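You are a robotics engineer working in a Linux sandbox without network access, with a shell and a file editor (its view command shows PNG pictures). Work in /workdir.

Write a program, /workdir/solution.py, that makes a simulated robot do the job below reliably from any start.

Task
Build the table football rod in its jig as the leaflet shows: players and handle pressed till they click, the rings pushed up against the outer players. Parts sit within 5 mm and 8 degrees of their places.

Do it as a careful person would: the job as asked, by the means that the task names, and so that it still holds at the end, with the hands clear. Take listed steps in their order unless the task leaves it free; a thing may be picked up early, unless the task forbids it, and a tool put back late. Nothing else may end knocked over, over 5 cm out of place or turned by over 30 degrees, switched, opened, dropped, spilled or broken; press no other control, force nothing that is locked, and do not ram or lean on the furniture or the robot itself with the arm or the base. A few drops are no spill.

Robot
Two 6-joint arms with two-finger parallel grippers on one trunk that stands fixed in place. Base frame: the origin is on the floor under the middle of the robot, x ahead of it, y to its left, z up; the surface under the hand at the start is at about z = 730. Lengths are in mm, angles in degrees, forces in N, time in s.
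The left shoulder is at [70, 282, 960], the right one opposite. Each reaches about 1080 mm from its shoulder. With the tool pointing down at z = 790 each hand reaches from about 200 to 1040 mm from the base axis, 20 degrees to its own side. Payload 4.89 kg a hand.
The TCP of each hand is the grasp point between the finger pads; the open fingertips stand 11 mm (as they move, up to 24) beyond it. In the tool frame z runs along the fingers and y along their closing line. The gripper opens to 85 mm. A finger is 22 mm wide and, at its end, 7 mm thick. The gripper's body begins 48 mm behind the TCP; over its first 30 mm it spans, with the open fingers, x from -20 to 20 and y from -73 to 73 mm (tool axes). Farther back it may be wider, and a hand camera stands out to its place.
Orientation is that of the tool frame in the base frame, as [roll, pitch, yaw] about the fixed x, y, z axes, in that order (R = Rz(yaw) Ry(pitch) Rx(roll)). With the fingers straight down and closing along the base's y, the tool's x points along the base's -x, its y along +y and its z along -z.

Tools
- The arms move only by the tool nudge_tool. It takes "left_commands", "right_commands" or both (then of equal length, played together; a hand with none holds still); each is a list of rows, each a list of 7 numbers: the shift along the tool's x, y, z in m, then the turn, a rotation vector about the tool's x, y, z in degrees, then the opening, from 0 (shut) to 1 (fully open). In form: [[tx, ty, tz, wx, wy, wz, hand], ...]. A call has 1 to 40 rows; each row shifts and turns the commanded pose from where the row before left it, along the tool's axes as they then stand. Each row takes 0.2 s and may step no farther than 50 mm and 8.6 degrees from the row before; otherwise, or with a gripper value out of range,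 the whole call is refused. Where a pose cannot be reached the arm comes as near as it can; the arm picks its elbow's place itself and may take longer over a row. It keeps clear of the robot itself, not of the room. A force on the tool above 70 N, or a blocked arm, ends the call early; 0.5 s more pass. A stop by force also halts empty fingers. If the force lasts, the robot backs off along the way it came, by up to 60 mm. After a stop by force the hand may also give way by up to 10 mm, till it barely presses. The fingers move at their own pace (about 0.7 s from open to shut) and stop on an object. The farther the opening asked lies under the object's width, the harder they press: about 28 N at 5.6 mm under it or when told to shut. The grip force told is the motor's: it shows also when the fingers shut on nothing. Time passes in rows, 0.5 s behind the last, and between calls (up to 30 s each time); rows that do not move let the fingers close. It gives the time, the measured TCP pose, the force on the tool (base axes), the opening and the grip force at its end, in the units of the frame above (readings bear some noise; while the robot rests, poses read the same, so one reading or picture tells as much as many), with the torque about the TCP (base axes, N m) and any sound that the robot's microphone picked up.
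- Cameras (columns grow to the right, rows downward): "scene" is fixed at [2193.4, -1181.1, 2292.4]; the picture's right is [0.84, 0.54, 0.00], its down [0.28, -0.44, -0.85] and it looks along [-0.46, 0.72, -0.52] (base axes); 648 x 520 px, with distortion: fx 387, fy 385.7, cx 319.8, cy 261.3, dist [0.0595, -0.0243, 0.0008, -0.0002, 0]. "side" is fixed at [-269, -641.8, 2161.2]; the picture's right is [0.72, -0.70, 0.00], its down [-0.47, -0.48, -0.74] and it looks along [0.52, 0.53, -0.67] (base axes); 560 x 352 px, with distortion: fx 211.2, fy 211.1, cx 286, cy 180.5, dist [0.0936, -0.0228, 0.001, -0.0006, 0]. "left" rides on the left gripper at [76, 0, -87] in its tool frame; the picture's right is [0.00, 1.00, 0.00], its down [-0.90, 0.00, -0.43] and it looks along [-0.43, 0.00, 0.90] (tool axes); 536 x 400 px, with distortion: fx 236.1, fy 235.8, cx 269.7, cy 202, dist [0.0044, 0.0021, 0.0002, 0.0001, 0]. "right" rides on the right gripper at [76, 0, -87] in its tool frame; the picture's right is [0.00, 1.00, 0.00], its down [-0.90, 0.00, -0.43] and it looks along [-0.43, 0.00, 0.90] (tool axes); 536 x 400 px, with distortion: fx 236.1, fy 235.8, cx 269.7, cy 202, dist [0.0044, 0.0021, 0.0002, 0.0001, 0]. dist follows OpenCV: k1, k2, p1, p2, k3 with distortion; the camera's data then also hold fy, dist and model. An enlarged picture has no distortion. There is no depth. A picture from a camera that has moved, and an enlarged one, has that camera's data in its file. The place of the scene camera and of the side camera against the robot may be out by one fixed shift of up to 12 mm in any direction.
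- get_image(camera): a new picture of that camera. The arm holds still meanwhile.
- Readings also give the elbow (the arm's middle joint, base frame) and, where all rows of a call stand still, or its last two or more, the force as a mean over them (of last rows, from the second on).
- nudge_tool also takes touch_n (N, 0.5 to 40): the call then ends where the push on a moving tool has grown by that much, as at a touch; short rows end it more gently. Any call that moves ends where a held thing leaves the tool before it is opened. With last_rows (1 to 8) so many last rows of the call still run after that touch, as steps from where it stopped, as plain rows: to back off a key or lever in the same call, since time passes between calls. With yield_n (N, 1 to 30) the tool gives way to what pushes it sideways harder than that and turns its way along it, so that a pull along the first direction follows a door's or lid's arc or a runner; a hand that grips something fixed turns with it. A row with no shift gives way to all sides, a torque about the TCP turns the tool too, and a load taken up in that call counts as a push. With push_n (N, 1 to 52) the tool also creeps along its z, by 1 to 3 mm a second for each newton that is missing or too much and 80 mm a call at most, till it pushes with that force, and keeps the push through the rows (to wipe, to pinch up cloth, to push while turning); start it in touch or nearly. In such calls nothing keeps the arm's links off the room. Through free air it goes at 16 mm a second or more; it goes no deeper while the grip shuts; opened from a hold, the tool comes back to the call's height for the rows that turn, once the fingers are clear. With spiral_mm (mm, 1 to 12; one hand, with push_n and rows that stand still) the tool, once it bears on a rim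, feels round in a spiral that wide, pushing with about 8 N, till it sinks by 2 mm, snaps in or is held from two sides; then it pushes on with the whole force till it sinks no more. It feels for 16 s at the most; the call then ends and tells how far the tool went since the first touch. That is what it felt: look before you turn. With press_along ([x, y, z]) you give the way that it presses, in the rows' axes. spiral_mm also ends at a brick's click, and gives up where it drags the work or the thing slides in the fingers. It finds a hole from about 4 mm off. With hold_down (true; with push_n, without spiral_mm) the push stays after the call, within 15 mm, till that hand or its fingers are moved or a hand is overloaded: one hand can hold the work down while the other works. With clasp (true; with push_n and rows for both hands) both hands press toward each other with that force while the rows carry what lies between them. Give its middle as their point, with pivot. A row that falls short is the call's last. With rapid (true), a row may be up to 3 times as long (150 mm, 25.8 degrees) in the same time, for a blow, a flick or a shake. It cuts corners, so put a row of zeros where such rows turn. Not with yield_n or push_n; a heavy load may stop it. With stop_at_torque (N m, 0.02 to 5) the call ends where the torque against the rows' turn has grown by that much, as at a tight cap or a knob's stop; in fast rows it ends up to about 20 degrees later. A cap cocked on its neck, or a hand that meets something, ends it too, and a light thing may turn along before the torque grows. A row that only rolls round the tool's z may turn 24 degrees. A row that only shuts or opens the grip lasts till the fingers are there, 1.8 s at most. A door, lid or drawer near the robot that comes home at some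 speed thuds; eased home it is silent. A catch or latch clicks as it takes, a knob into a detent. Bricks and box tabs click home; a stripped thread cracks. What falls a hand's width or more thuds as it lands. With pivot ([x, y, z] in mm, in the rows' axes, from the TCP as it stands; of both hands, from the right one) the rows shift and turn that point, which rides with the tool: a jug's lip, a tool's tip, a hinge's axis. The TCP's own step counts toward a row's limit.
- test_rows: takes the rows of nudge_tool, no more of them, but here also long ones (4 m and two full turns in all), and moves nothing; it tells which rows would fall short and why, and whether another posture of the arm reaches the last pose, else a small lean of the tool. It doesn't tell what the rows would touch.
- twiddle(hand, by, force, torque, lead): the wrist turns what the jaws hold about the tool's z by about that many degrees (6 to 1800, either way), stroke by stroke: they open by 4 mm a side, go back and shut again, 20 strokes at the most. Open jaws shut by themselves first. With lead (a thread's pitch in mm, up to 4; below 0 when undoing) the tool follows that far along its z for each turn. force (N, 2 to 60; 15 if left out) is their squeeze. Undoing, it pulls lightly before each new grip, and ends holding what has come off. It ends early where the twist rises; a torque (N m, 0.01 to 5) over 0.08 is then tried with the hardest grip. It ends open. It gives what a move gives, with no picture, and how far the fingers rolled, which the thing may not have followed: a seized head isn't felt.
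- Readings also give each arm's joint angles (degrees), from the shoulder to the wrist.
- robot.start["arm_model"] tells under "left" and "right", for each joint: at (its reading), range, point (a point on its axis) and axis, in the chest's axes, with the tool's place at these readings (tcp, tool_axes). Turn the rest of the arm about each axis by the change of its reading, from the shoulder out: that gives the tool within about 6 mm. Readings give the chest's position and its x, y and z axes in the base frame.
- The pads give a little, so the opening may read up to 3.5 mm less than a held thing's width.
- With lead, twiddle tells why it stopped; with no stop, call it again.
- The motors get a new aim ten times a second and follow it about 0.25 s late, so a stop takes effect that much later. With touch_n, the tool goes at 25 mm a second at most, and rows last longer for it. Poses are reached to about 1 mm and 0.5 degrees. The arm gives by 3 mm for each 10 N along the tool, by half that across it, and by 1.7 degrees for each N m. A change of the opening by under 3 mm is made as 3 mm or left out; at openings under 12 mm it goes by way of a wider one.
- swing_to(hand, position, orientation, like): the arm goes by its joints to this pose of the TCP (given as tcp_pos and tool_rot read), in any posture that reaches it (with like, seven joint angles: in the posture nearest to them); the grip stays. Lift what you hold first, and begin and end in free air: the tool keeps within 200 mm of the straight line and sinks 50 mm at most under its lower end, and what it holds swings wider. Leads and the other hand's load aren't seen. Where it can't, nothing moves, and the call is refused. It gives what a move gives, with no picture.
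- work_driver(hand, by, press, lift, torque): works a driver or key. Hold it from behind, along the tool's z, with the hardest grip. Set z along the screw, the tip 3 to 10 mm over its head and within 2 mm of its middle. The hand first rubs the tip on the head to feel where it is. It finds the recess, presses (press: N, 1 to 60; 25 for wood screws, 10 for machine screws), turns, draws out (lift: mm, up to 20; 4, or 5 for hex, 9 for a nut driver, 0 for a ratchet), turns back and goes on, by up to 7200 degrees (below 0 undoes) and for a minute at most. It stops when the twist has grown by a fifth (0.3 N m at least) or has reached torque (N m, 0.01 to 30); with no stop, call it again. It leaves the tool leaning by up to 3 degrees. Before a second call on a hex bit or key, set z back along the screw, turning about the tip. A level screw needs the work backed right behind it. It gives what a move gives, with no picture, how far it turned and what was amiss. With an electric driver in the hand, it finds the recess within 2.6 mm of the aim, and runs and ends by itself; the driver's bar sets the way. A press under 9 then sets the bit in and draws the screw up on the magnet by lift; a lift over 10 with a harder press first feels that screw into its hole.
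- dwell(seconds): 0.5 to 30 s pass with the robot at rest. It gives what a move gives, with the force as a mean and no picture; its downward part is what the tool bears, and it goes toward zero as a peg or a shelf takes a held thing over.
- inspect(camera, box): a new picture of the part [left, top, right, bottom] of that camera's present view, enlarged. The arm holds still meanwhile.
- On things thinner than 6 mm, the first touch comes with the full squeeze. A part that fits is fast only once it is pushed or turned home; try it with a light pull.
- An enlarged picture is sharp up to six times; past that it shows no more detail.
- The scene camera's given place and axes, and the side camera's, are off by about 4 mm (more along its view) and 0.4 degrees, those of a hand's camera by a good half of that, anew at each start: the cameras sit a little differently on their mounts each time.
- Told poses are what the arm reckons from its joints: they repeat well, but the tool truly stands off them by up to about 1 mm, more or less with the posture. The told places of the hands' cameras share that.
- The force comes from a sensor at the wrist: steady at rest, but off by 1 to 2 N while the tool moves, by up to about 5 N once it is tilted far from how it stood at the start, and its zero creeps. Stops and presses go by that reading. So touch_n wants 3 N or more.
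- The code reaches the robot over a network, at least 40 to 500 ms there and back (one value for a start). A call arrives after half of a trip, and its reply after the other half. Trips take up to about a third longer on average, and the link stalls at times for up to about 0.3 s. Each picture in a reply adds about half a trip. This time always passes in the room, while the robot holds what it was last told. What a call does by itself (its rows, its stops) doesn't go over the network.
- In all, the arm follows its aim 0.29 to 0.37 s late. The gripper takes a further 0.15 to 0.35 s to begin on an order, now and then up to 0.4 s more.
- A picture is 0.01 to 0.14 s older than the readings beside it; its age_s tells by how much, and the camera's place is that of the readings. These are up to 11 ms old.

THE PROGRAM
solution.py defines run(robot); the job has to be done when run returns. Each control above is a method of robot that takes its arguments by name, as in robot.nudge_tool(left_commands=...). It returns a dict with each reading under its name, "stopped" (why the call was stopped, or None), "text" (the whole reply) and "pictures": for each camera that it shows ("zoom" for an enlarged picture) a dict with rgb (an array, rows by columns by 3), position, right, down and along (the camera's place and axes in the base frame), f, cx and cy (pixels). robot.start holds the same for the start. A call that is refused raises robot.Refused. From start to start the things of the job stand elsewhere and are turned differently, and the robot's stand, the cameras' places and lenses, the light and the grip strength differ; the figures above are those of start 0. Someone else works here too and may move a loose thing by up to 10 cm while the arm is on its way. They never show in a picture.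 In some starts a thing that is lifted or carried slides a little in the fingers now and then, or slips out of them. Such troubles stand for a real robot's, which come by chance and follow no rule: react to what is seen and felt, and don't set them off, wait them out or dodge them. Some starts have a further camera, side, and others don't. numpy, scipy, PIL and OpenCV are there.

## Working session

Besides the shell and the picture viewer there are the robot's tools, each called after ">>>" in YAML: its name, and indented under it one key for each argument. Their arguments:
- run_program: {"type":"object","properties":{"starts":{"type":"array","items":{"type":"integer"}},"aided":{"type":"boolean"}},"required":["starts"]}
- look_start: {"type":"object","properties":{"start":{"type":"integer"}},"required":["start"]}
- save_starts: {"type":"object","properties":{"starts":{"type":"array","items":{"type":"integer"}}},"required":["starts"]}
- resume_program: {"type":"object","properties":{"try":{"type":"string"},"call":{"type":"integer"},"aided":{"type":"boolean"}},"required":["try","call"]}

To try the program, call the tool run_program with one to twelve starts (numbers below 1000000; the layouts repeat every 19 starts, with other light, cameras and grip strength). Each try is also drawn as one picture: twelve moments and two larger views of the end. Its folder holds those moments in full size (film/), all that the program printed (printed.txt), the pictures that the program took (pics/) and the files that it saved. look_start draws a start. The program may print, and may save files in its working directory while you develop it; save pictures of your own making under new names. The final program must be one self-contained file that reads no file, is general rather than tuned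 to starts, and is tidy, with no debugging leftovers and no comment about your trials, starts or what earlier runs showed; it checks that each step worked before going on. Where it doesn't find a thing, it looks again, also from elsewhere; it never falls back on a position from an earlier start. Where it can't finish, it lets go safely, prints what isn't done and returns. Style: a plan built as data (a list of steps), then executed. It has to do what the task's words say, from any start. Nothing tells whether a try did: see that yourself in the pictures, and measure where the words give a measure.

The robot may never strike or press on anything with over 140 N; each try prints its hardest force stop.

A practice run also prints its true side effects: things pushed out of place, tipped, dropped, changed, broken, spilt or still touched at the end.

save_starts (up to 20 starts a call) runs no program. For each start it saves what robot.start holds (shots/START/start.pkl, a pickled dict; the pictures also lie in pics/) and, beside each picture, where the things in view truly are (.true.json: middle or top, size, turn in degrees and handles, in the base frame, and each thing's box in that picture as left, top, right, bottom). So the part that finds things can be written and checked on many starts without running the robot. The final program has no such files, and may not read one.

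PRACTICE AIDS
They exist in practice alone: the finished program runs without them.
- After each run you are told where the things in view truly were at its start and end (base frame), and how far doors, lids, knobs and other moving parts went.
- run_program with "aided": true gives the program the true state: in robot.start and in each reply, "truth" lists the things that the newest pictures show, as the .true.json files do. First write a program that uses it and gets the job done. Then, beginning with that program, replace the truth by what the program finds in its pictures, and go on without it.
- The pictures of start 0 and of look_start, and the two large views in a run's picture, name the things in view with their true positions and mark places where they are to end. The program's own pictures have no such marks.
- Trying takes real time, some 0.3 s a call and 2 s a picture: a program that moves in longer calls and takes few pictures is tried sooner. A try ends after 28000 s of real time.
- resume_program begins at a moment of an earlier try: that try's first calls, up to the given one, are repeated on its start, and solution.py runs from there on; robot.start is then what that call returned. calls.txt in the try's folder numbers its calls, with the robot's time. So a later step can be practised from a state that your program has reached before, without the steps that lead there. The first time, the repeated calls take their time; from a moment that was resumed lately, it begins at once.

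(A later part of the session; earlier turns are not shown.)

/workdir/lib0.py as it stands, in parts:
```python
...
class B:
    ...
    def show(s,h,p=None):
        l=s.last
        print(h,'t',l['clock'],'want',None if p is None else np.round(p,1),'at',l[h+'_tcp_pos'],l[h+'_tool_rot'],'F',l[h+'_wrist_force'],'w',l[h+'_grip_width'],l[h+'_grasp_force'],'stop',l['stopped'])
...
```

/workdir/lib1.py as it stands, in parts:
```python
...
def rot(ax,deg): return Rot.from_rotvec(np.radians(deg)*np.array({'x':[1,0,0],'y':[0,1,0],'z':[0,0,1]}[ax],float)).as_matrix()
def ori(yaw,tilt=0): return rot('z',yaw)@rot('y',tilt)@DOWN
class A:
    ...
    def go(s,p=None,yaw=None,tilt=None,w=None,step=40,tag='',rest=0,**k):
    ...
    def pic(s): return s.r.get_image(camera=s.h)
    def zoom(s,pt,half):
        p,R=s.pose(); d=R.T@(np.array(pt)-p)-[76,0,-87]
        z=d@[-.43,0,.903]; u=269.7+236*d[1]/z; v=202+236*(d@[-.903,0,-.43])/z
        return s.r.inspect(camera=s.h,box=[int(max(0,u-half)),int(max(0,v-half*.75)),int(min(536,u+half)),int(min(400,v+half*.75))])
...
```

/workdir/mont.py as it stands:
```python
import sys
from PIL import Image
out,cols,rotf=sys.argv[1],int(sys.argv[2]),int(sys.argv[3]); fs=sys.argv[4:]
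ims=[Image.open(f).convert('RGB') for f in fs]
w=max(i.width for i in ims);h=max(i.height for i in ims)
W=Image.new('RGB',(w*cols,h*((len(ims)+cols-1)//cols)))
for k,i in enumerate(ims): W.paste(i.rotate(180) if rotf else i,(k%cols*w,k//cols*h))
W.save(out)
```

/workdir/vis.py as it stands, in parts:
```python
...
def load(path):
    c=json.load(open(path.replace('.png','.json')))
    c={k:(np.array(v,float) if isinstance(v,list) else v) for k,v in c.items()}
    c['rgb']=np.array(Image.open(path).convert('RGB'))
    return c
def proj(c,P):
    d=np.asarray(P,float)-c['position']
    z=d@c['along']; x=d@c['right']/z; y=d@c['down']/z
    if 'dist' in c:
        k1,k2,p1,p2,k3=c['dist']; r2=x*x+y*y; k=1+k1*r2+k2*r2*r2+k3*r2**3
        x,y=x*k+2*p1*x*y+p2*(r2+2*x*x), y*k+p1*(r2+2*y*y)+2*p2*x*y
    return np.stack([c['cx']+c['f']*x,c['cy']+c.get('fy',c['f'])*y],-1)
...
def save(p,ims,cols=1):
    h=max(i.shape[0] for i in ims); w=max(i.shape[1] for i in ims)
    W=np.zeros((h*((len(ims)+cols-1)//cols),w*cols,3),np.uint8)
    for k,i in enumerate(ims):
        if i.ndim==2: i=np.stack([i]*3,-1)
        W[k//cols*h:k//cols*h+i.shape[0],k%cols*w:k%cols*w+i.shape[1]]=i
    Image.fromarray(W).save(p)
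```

```bash
cd /workdir; cat lib1.py > solution.py; cat >> solution.py <<'EOF'
def run(robot):
    a=A(robot,'right')
    def look(pt,yaw,tilt,dist,half,lift=True):
        R=ori(yaw,tilt)
        # target on a ray 12 degrees above the camera axis (away from the fingers)
        d=rot('y',12)@np.array([-.43,0,.903])
        p=np.array(pt)-R@(np.array([76,0,-87])+dist*d)
        a.go([*a.p[:2],max(a.p[2],870)]); a.go([*p[:2],max(p[2],870)],yaw,tilt); a.go(p,touch_n=10)
        if half: a.zoom(pt,half)
        else: a.pic()
    a.go([450,-230,950],0)
    for yaw,tilt in ((0,0),(0,35),(90,0),(90,35),(-90,0),(-90,35),(170,20)):
        look([456,-230 ,765],yaw,tilt,190,105)
        look([456,-130 ,750],yaw,tilt,260,0)
    for pt in ([344,-220,740],[307,-75,740]):
        for yaw,tilt in ((0,0),(90,0),(-90,0),(90,35),(45,-10)):
            look(pt,yaw,tilt,170,95)
    for yaw,tilt in ((0,20),(90,10),(-90,10)):
        look([631,-41,758],yaw,tilt,170,60)
    look([631,-370,758],90,0,170,50); look([631,-370,758],0,20,170,50)
    for y in (74,5,-74):
        look([572,y,750],0,25,170,50); look([572,y,750],90,-10,170,50)
    look([572,-255,750],0,30,170,90); look([572,-225,750],-90,-10,170,70)
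EOF
```

```text
(no output)
```

>>> run_program:
  starts: [1]
  aided: true

```text
start 1: the program ran to its end; ended at 259 s after 149 calls; force stops 0; side effects: none; picture: runs/013_start1/film.png
truly, at the start (base frame, mm): player back shell middle [395.0, 318.0, 739.0], turned -118.0 degrees; player back shell middle [344.0, -220.0, 739.0], turned -4.0 degrees; player back shell middle [558.0, -427.0, 739.0], turned 103.0 degrees; football rod middle [631.0, -80.0, 758.0], turned 0.0 degrees; spacer middle [572.0, 74.0, 749.0], turned 0.0 degrees; buffer middle [572.0, -74.0, 751.0], turned 91.0 degrees; spacer middle [572.0, 149.0, 749.0], turned 0.0 degrees; buffer middle [572.0, -139.0, 751.0], turned -90.0 degrees; bearing middle [572.0, 5.0, 753.0], turned 180.0 degrees; player front shell middle [325.0, 133.0, 737.0], turned 11.0 degrees; player front shell middle [307.0, -75.0, 737.0], turned -1.0 degrees; player front shell middle [323.0, -465.0, 737.0], turned 11.0 degrees; rod handle middle [572.0, -255.0, 750.0], turned -2.0 degrees; leaflet middle [770.0, -185.0, 863.0], turned -92.0 degrees
truly, at the end (base frame, mm): player back shell middle [395.0, 318.0, 739.0], turned -118.0 degrees; player back shell middle [344.0, -220.0, 739.0], turned -4.0 degrees; player back shell middle [558.0, -427.0, 739.0], turned 103.0 degrees; football rod middle [631.0, -80.0, 758.0], turned 0.0 degrees; spacer middle [572.0, 74.0, 749.0], turned 0.0 degrees; buffer middle [572.0, -74.0, 751.0], turned 91.0 degrees; spacer middle [572.0, 149.0, 749.0], turned 0.0 degrees; buffer middle [572.0, -139.0, 751.0], turned -90.0 degrees; bearing middle [572.0, 5.0, 753.0], turned 180.0 degrees; player front shell middle [325.0, 133.0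, 737.0], turned 11.0 degrees; player front shell middle [307.0, -75.0, 737.0], turned -1.0 degrees; player front shell middle [323.0, -465.0, 737.0], turned 11.0 degrees; rod handle middle [572.0, -255.0, 750.0], turned -2.0 degrees; leaflet middle [785.0, -186.0, 863.0], turned -91.0 degrees
resync [1.68402854e+00 1.42108547e-14 1.30000000e+00]
```

```bash
cd /workdir; d=$(ls -d runs/* | tail -1); echo $d; ls $d/pics/*.png | xargs -n1 basename | tr '\n' ' '; python3 mont.py v/a.png 4 1 $(ls $d/pics/*.png | tail -n 16)
```

```text
runs/013_start1
000_left.png 000_right.png 000_scene.png 000_side.png 006_zoom.png 010_right.png 015_zoom.png 020_right.png 025_zoom.png 029_right.png 034_zoom.png 039_right.png 044_zoom.png 048_right.png 053_zoom.png 058_right.png 063_zoom.png 068_right.png 073_zoom.png 078_zoom.png 083_zoom.png 088_zoom.png 093_zoom.png 098_zoom.png 103_zoom.png 109_zoom.png 114_zoom.png 118_zoom.png 123_zoom.png 128_zoom.png 133_zoom.png 138_zoom.png 142_zoom.png 147_zoom.png 152_zoom.png 156_zoom.png 161_zoom.png 166_zoom.png 170_zoom.png 175_zoom.png 179_zoom.png 
```

View /workdir/v/a.png

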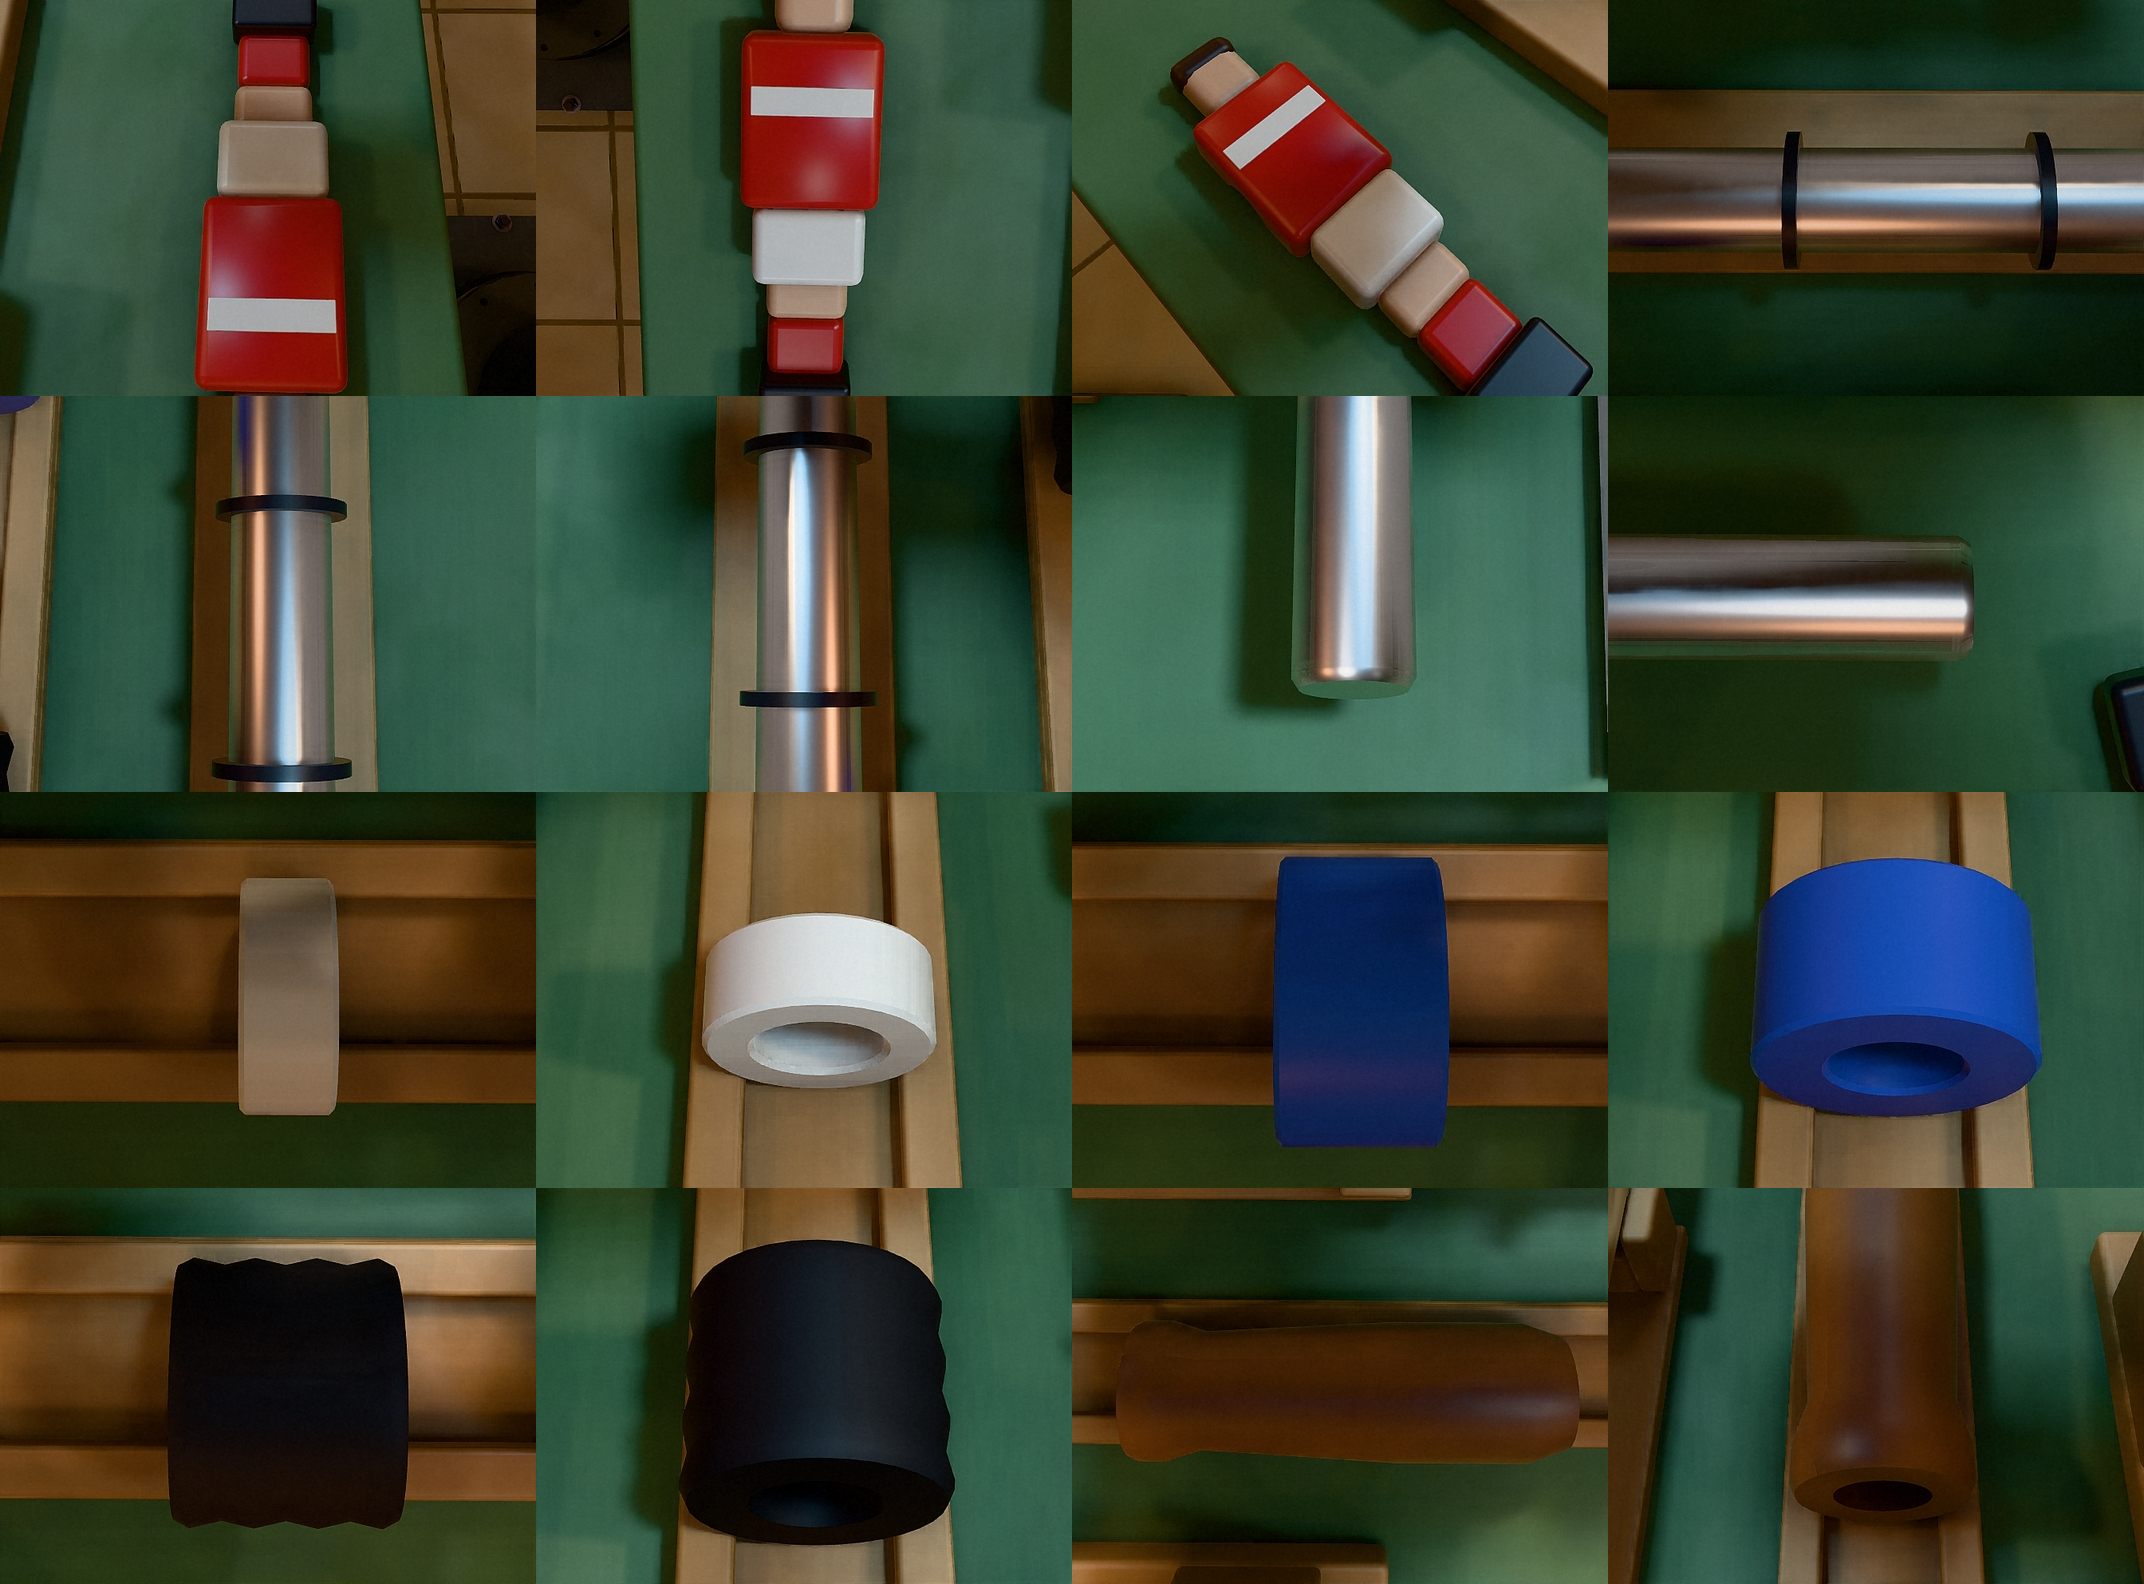

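```bash
cd /workdir; cat > core.py <<'EOF'
import cv2
import numpy as np
from scipy.spatial.transform import Rotation

# ---------------------------------------------------------------- poses

def frame(shift=(0, 0, 0), turn=(0, 0, 0)):
    """A 4x4 pose from a shift (mm) and a rotation vector (degrees)."""
    pose = np.eye(4)
    pose[:3, :3] = cv2.Rodrigues(np.radians(np.asarray(turn, float)))[0]
    pose[:3, 3] = shift
    return pose


def inverse(pose):
    return np.linalg.inv(pose)


def carry(pose, points):
    return np.asarray(points, float) @ pose[:3, :3].T + pose[:3, 3]


def turn_of(pose):
    return Rotation.from_matrix(pose[:3, :3]).as_rotvec(degrees=True)


def unit(vectors):
    return vectors / np.maximum(np.linalg.norm(vectors, axis=-1, keepdims=True), 1e-9)


def dot(a, b):
    return (a * b).sum(-1)


# ---------------------------------------------------------------- shapes

class Shape:
    """Short edges (ends, the normals of their two faces, rounding) and the solids that can hide them."""

    def __init__(self):
        self.edge_list, self.solid_list = [], []

    def edge(self, a, b, normals, rounding=0.0, crease=False, piece=8.0, count=None):
        a, b = np.asarray(a, float), np.asarray(b, float)
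        count = count or max(1, int(round(np.linalg.norm(b - a) / piece)))
        cuts = np.linspace(a, b, count + 1)
        self.edge_list += [np.r_[p, q, normals[0], normals[1], rounding, crease] for p, q in zip(cuts, cuts[1:])]

    def solid(self, low, high, radius=np.inf):
        self.solid_list.append(np.r_[low, high, radius])
        return self

    def box(self, xs, ys, zs, rounding=0.0, creases=False, piece=8.0, standing=False):
        low, high = np.array([sorted(xs), sorted(ys), sorted(zs)], float).T
        self.solid(low + 0.3 + 0.3 * rounding, high - 0.3 - 0.3 * rounding)
        inner, axes = (low + rounding, high - rounding), np.eye(3)
        for along, i, j in ((0, 1, 2), (1, 0, 2), (2, 0, 1)):
            for si, sj in ((0, 0), (0, 1), (1, 0), (1, 1)):
                if standing and j == 2 and sj == 0:
                    continue
                a, b = inner[0].copy(), inner[1].copy()
                a[i] = b[i] = inner[si][i]
                a[j] = b[j] = inner[sj][j]
                self.edge(a, b, (axes[i] * (2 * si - 1), axes[j] * (2 * sj - 1)), rounding, creases, piece)
        return self

    def mark(self, corners, piece=8.0):
        """A flat, upward-facing polygon of another colour."""
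        for a, b in zip(corners, np.roll(corners, -1, axis=0)):
            self.edge(a, b, ((0, 0, 1), (0, 0, 1)), crease=True, piece=piece)
        return self

    def lathe(self, profile, sides=24, piece=8.0, creases=()):
        """A body turned about y; the profile's (y, radius) points run from low y to high y over the outside."""
        angles = np.arange(sides + 1) * 2 * np.pi / sides
        spokes = np.stack([np.cos(angles), 0 * angles, np.sin(angles)], 1)
        middles = unit(spokes[1:] + spokes[:-1])
        axis, grow = np.array([0.0, 1.0, 0.0]), 2 / (1 + np.cos(np.pi / sides))
        faces = []
        for (y0, r0), (y1, r1) in zip(profile, profile[1:]):
            faces.append(unit(middles * (y1 - y0) - axis * (r1 - r0)))
            if y1 - y0 > 1.5:
                self.solid((-99, y0, -99), (99, y1, 99), min(r0, r1) - 0.4)
                for k in range(sides):
                    self.edge(axis * y0 + spokes[k] * r0 * grow, axis * y1 + spokes[k] * r1 * grow,
                              (faces[-1][k - 1], faces[-1][k]), piece=piece)
        for n, (y, r) in enumerate(profile[1:-1]):
            for k in range(sides):
                self.edge(axis * y + spokes[k] * r * grow, axis * y + spokes[k + 1] * r * grow,
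                          (faces[n][k], faces[n + 1][k]), crease=n + 1 in creases)
        return self

    def done(self):
        self.edges = np.array(self.edge_list).reshape(-1, 14)
        self.solids = np.array(self.solid_list).reshape(-1, 7)
        return self

    def outline(self, eye):
        """The ends of every edge's outline as seen from the eye, and which edges show."""
        a, b, first, second = (self.edges[:, k:k + 3] for k in (0, 3, 6, 9))
        sight = unit(eye - (a + b) / 2)
        facing = np.stack([dot(first, sight), dot(second, sight)])
        shown = (facing.prod(0) < 0) | ((facing.min(0) > 0.1) & (self.edges[:, 13] > 0))
        outward = unit(np.cross(b - a, sight))
        outward *= (np.sign(dot(outward, first + second)) * self.edges[:, 12])[:, None]
        return a + outward, b + outward, shown

    def hides(self, points, eye):
        start, ray = points[:, None], (eye - points)[:, None] + 1e-9
        low, high = (self.solids[:, :3] - start) / ray, (self.solids[:, 3:6] - start) / ray
        enter = np.maximum(np.minimum(low, high).max(-1), 0)
        leave = np.minimum(np.maximum(low, high).min(-1), 1)
        flat_start, flat_ray = start[..., ::2], ray[..., ::2]
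        nearest = np.clip(-dot(flat_start, flat_ray) / dot(flat_ray, flat_ray), enter, leave)
        off_axis = np.linalg.norm(flat_start + nearest[..., None] * flat_ray, axis=-1)
        return ((enter < leave) & (off_axis < self.solids[:, 6])).any(1)


def fingertip(opening):
    """How far the fingertips stand beyond the TCP."""
    return float(np.interp(opening, [0, 25, 35, 51, 70, 85], [24.1, 24.0, 23.5, 21.0, 16.5, 11.3]))


def gripper_shape(opening):
    shape, tip, half = Shape(), fingertip(opening), opening / 2
    for side in (-1, 1):
        for x, ys, zs in ((12.5, (half - 0.7, half + 10), (tip - 40, tip + 1)),
                          (13, (half, half + 17), (tip - 45, tip - 10)),
                          (17, (half + 2, half + 36), (-60, tip - 30)),
                          (22, (half * 0.3 + 5, 80), (-60, tip - 44))):
            ys = sorted(side * y for y in ys)
            shape.solid((-x, ys[0], zs[0]), (x, ys[1], zs[1]))
    return shape.solid((-38, -75, -130), (38, 75, -45)).done()


# ---------------------------------------------------------------- pictures

class Picture:
    """One picture of a hand camera; `blind` is the gripper's shape and pose."""

    def __init__(self, data, mount_error, blind=None):
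        self.rgb = np.ascontiguousarray(data["rgb"])
        self.told = np.eye(4)
        axes = np.column_stack([data["right"], data["down"], data["along"]])
        self.told[:3, :3], self.told[:3, 3] = Rotation.from_matrix(axes).as_matrix(), data["position"]
        self.pose = self.told @ mount_error
        self.focal = np.array([data["f"], data.get("fy", data["f"])], float)
        self.centre = np.array([data["cx"], data["cy"]], float)
        self.dist = data.get("dist", np.zeros(5))
        self.blind = [blind] if blind else []
        self.tone = cv2.GaussianBlur(np.log(self.rgb.astype(np.float32) + 25), (0, 0), 0.7)

    def project(self, points, pose=None):
        pose = self.pose if pose is None else pose
        local = (np.asarray(points, float) - pose[:3, 3]) @ pose[:3, :3]
        x, y = np.moveaxis(local[..., :2] / np.maximum(local[..., 2:], 1), -1, 0)
        k1, k2, p1, p2, k3 = self.dist
        r2 = np.minimum(x * x + y * y, 4)
        scale = 1 + r2 * (k1 + r2 * (k2 + r2 * k3))
        bent = np.stack([x * scale + 2 * p1 * x * y + p2 * (r2 + 2 * x * x),
                         y * scale + 2 * p2 * x * y + p1 * (r2 + 2 * y * y)], -1)
        return self.centre + self.focal * bent

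    def inside(self, pixels, margin=2):
        return ((pixels > margin) & (pixels < np.array(self.rgb.shape[1::-1]) - 1 - margin)).all(-1)

    def hidden(self, points, bodies):
        hidden = np.zeros(len(points), bool)
        for shape, pose in list(bodies) + self.blind:
            back = inverse(pose)
            hidden |= shape.hides(carry(back, points), carry(back, self.pose[:3, 3]))
        return hidden

    def sample(self, image, pixels):
        flat = pixels.reshape(-1, pixels.shape[-2], 2).astype(np.float32)
        values = cv2.remap(image, flat, None, cv2.INTER_LINEAR, borderMode=cv2.BORDER_REPLICATE)
        return values.reshape(*pixels.shape[:-1], -1)

    def visible_edges(self, shape, pose, bodies):
        a, b, shown = shape.outline(carry(inverse(pose), self.pose[:3, 3]))
        index = np.flatnonzero(shown)
        ends = carry(pose, np.stack([a[index], b[index]]))
        pixels = self.project(ends)
        keep = self.inside(pixels).all(0) & (np.linalg.norm(pixels[1] - pixels[0], axis=1) > 1)
        index, ends = index[keep], ends[:, keep]
        bodies = [(shape, pose), *bodies]
        keep = ~(self.hidden(ends[0] * 0.8 + ends[1] * 0.2, bodies) | self.hidden(ends[0] * 0.2 + ends[1] * 0.8, bodies))
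        return a[index[keep]], b[index[keep]], index[keep]

    def search_edges(self, a, b, reach):
        """For each stretch a-b (base frame): the best step in colour within `reach` mm across it."""
        pa, pb = self.project(a), self.project(b)
        normal = unit(pb - pa)[:, ::-1] * [1, -1]
        per_mm = self.focal[0] / np.maximum(((a + b) / 2 - self.pose[:3, 3]) @ self.pose[:3, 2], 30)
        span = np.maximum(reach * per_mm, 1.5)
        steps = np.linspace(-1, 1, 41) * (span[:, None] + 1.5)
        line = pa[:, None] + np.linspace(0.1, 0.9, 7)[:, None] * (pb - pa)[:, None]
        grid = line[:, :, None] + steps[:, None, :, None] * normal[:, None, None]
        width = np.maximum(0.7, 0.22 * per_mm)[:, None, None, None] * normal[:, None, None]
        step = np.linalg.norm((self.sample(self.tone, grid + width) - self.sample(self.tone, grid - width)).mean(1), axis=-1)
        peak = (step[:, 1:-1] >= step[:, :-2]) & (step[:, 1:-1] > step[:, 2:])
        score = peak * np.sqrt(step[:, 1:-1]) * np.exp(-0.7 * (steps[:, 1:-1] / span[:, None]) ** 2)
        best, rows = score.argmax(1) + 1, np.arange(len(a))
        before, top, after = step[rows, best - 1], step[rows, best], step[rows, best + 1]
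        offset = steps[rows, best] + (steps[:, 1] - steps[:, 0]) * 0.5 * (before - after) / np.minimum(before - 2 * top + after, -1e-9)
        weight = (score.max(1) > 0) * top ** 2 / (top ** 2 + 0.08 ** 2)
        return (pa + pb) / 2 + offset[:, None] * normal, normal / per_mm[:, None], weight
EOF
cat > dimfit.py <<'EOF'
from core import *
import vis, glob
def getpic(path,err=np.eye(4),opening=85):
    d=vis.load(path); p=Picture(d,err)
    mount=np.eye(4); mount[:3,:3]=Rotation.from_matrix(np.array([[0,1,0],[-.9028,0,-.4301],[-.4301,0,.9028]]).T).as_matrix(); mount[:3,3]=[75.5,0,-87.1]
    p.blind=[(gripper_shape(opening),p.told@inverse(mount))]
    return p
def draw(p,bodies,scale=2,found=None):
    im=cv2.resize((255*(p.rgb/255.)**.7).astype(np.uint8),None,fx=scale,fy=scale,interpolation=cv2.INTER_CUBIC)
    for k,(s,T) in enumerate(bodies):
        a,b,_=p.visible_edges(s,T,bodies[:k]+bodies[k+1:])
        for u,v in zip(p.project(carry(T,a*.85+b*.15)),p.project(carry(T,a*.15+b*.85))):
            f=lambda q: tuple(int(round(c*16)) for c in ((q+.5)*scale-.5))
            cv2.line(im,f(u),f(v),(0,255,255),1,cv2.LINE_AA,4)
    return im
def dimfit(pics,build,par,free,reaches=(3,2,1.2,.8,.6),sig=None,soft=.15):
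    """build(par)->(shape,pose,camerr); par: dict; free: names"""
    par=dict(par); par0=dict(par)
    for reach in reaches:
        s,T,E=build(par); obs=[]
        for p in pics:
            p.pose=p.told@E
            a,b,idx=p.visible_edges(s,T,[])
            if len(idx)==0: continue
            obs.append((p,idx,*p.search_edges(carry(T,a),carry(T,b),reach)))
        n0=len(s.edges)
        def res(par):
            s,T,E=build(par); out=[]
            assert len(s.edges)==n0
            for p,idx,found,nrm,w in obs:
                cam=p.told@E
                a,b,_=s.outline(carry(inverse(T),cam[:3,3]))
                out.append(dot((p.project(carry(T,a[idx]),cam)+p.project(carry(T,b[idx]),cam))/2-found,nrm))
            return np.concatenate(out)
        w=np.concatenate([o[4] for o in obs]); r0=res(par)
        Jm=np.stack([(res({**par,k:par[k]+1e-4})-r0)/1e-4 for k in free],1)
        x=np.zeros(len(free)); pr=np.array([1/(sig or {}).get(k,3.)**2 for k in free]); d0=np.array([par[k]-par0[k] for k in free])
        for it in range(15):
            r=r0+Jm@x; c=max(soft,reach*.4*.8**it); ww=w/(1+(r/c)**2)/.3**2
            H=Jm.T@(Jm*ww[:,None])+np.diag(pr); x=np.linalg.solve(H,-Jm.T@(ww*r0)-pr*d0)
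        for k,v in zip(free,x): par[k]+=v
    sd=np.sqrt(np.diag(np.linalg.inv(H)))
    print('n',len(r),'median |r|',np.median(np.abs(r)).round(3),' '.join(f'{k}={par[k]:.2f}({e:.2f})' for k,e in zip(free,sd)))
    i=0;o=[]
    for ob in obs: n=len(ob[1]); o.append(np.median(np.abs(r[i:i+n])).round(2)); i+=n
    print('  per view',[float(v) for v in o])
    for p in pics: p.pose=p.told@build(par)[2]
    return par
def cam(p): return frame([p['c0'],p['c1'],p['c2']],[p['c3'],p['c4'],p['c5']])
def pos(p): return frame([p['x'],p['y'],p['z']],[p.get('rx',0),p.get('ry',0),p['rz']])
EOF
cat > fitjig.py <<'EOF'
from dimfit import *
import pickle
P='runs/013_start1/pics/'
names='006_zoom 010_right 015_zoom 020_right 025_zoom 029_right 034_zoom 039_right 044_zoom 048_right 053_zoom 058_right 063_zoom 068_right'.split()
pics=[getpic(P+n+'.png') for n in names]
def build(p):
    s=Shape()
    s.box((p['b0'],p['b1']),(p['by0'],p['by1']),(0,p['bz']),p['br'],piece=15.3)
    for y in (-p['pitch'],0,p['pitch']):
        s.box((p['p0'],p['p1']),(y-p['pw'],y+p['pw']),(p['bz'],p['pz']),0,True,standing=True,piece=10.1)
        for e,a,hw in ((-p['end'],p['f1'],p['fw']),(p['end'],p['h0'],p['hw'])):
            sg=np.sign(e)
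            s.box((e,e+sg*p['et']),(y-hw-p['wt'],y+hw+p['wt']),(p['bz']-3,p['wz']),p['wr'],standing=True,piece=10.7)
            for sd in (-1,1): s.box((e,a),(y+sd*hw,y+sd*(hw+p['wt'])),(p['bz']-3,p['wz']),p['wr'],standing=True,piece=10.7)
    an=np.arange(8)*np.pi/4
    for sx in (p['s0'],p['s1']):
        for sy in (-p['sy'],p['sy']): s.mark(np.stack([sx+p['sr']*np.cos(an),sy+p['sr']*np.sin(an),0*an+p['sz']],1))
    return s.done(),pos(p),cam(p)
par=dict(x=455.7,y=-40,z=730,rz=0,c0=0,c1=0,c2=0,c3=0,c4=0,c5=0,b0=-76,b1=70,by0=-227,by1=227,bz=12,br=1.5,pitch=190,p0=-21,p1=43,pw=16.5,pz=31,end=65,f1=-37,fw=13,h0=46,hw=10.7,et=4,wt=7.5,wz=40,wr=1,s0=-23,s1=53,sy=127,sr=3.8,sz=13)
c=['c%d'%i for i in range(6)]
sig=dict(c3=.3,c4=.3,c5=.3)
par=dimfit(pics,build,par,['x','y','z','rz']+c,(4,3,2),sig)
par=dimfit(pics,build,par,[k for k in par if k not in('bz',)],(2,1.5,1,.7,.5),sig)
pickle.dump(par,open('jigpar.pkl','wb'))
s,T,E=build(par)
vis.save('v/a.png',[draw(pics[i],[(s,T)],1.5) for i in (0,3,4,10)],2)
EOF
time python3 fitjig.py
```

```text
n 2083 median |r| 0.512 x=455.43(0.06) y=-40.71(0.02) z=728.82(0.07) rz=0.10(0.02) c0=1.72(0.09) c1=-1.38(0.11) c2=2.75(0.08) c3=-0.56(0.03) c4=0.08(0.02) c5=-0.30(0.03)
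  per view [0.37, 0.54, 0.36, 0.61, 0.37, 0.56, 0.37, 0.55, 0.39, 0.55, 0.42, 0.58, 0.67, 0.59]
n 1675 median |r| 0.201 x=454.73(0.05) y=-40.96(0.05) z=732.41(0.32) rz=-0.04(0.02) c0=2.06(0.08) c1=-1.36(0.09) c2=3.69(0.11) c3=-0.54(0.02) c4=-0.02(0.02) c5=-0.18(0.02) b0=-74.04(0.07) b1=70.27(0.09) by0=-224.40(0.11) by1=227.00(3.00) br=4.90(0.54) pitch=189.70(0.07) p0=-19.17(0.06) p1=43.45(0.06) pw=16.18(0.03) pz=27.66(0.33) end=63.74(0.07) f1=-35.86(0.09) fw=13.02(0.07) h0=46.85(0.10) hw=11.06(0.07) et=6.34(0.07) wt=6.63(0.10) wz=36.58(0.33) wr=0.33(0.21) s0=-23.00(3.00) s1=53.00(3.00) sy=127.00(3.00) sr=3.80(3.00) sz=13.00(3.00)
  per view [0.15, 0.15, 0.13, 0.32, 0.14, 0.26, 0.27, 0.23, 0.12, 0.25, 0.14, 0.25, 0.14, 0.22]
real	0m12.945s
user	0m12.384s
sys	0m1.123s
```

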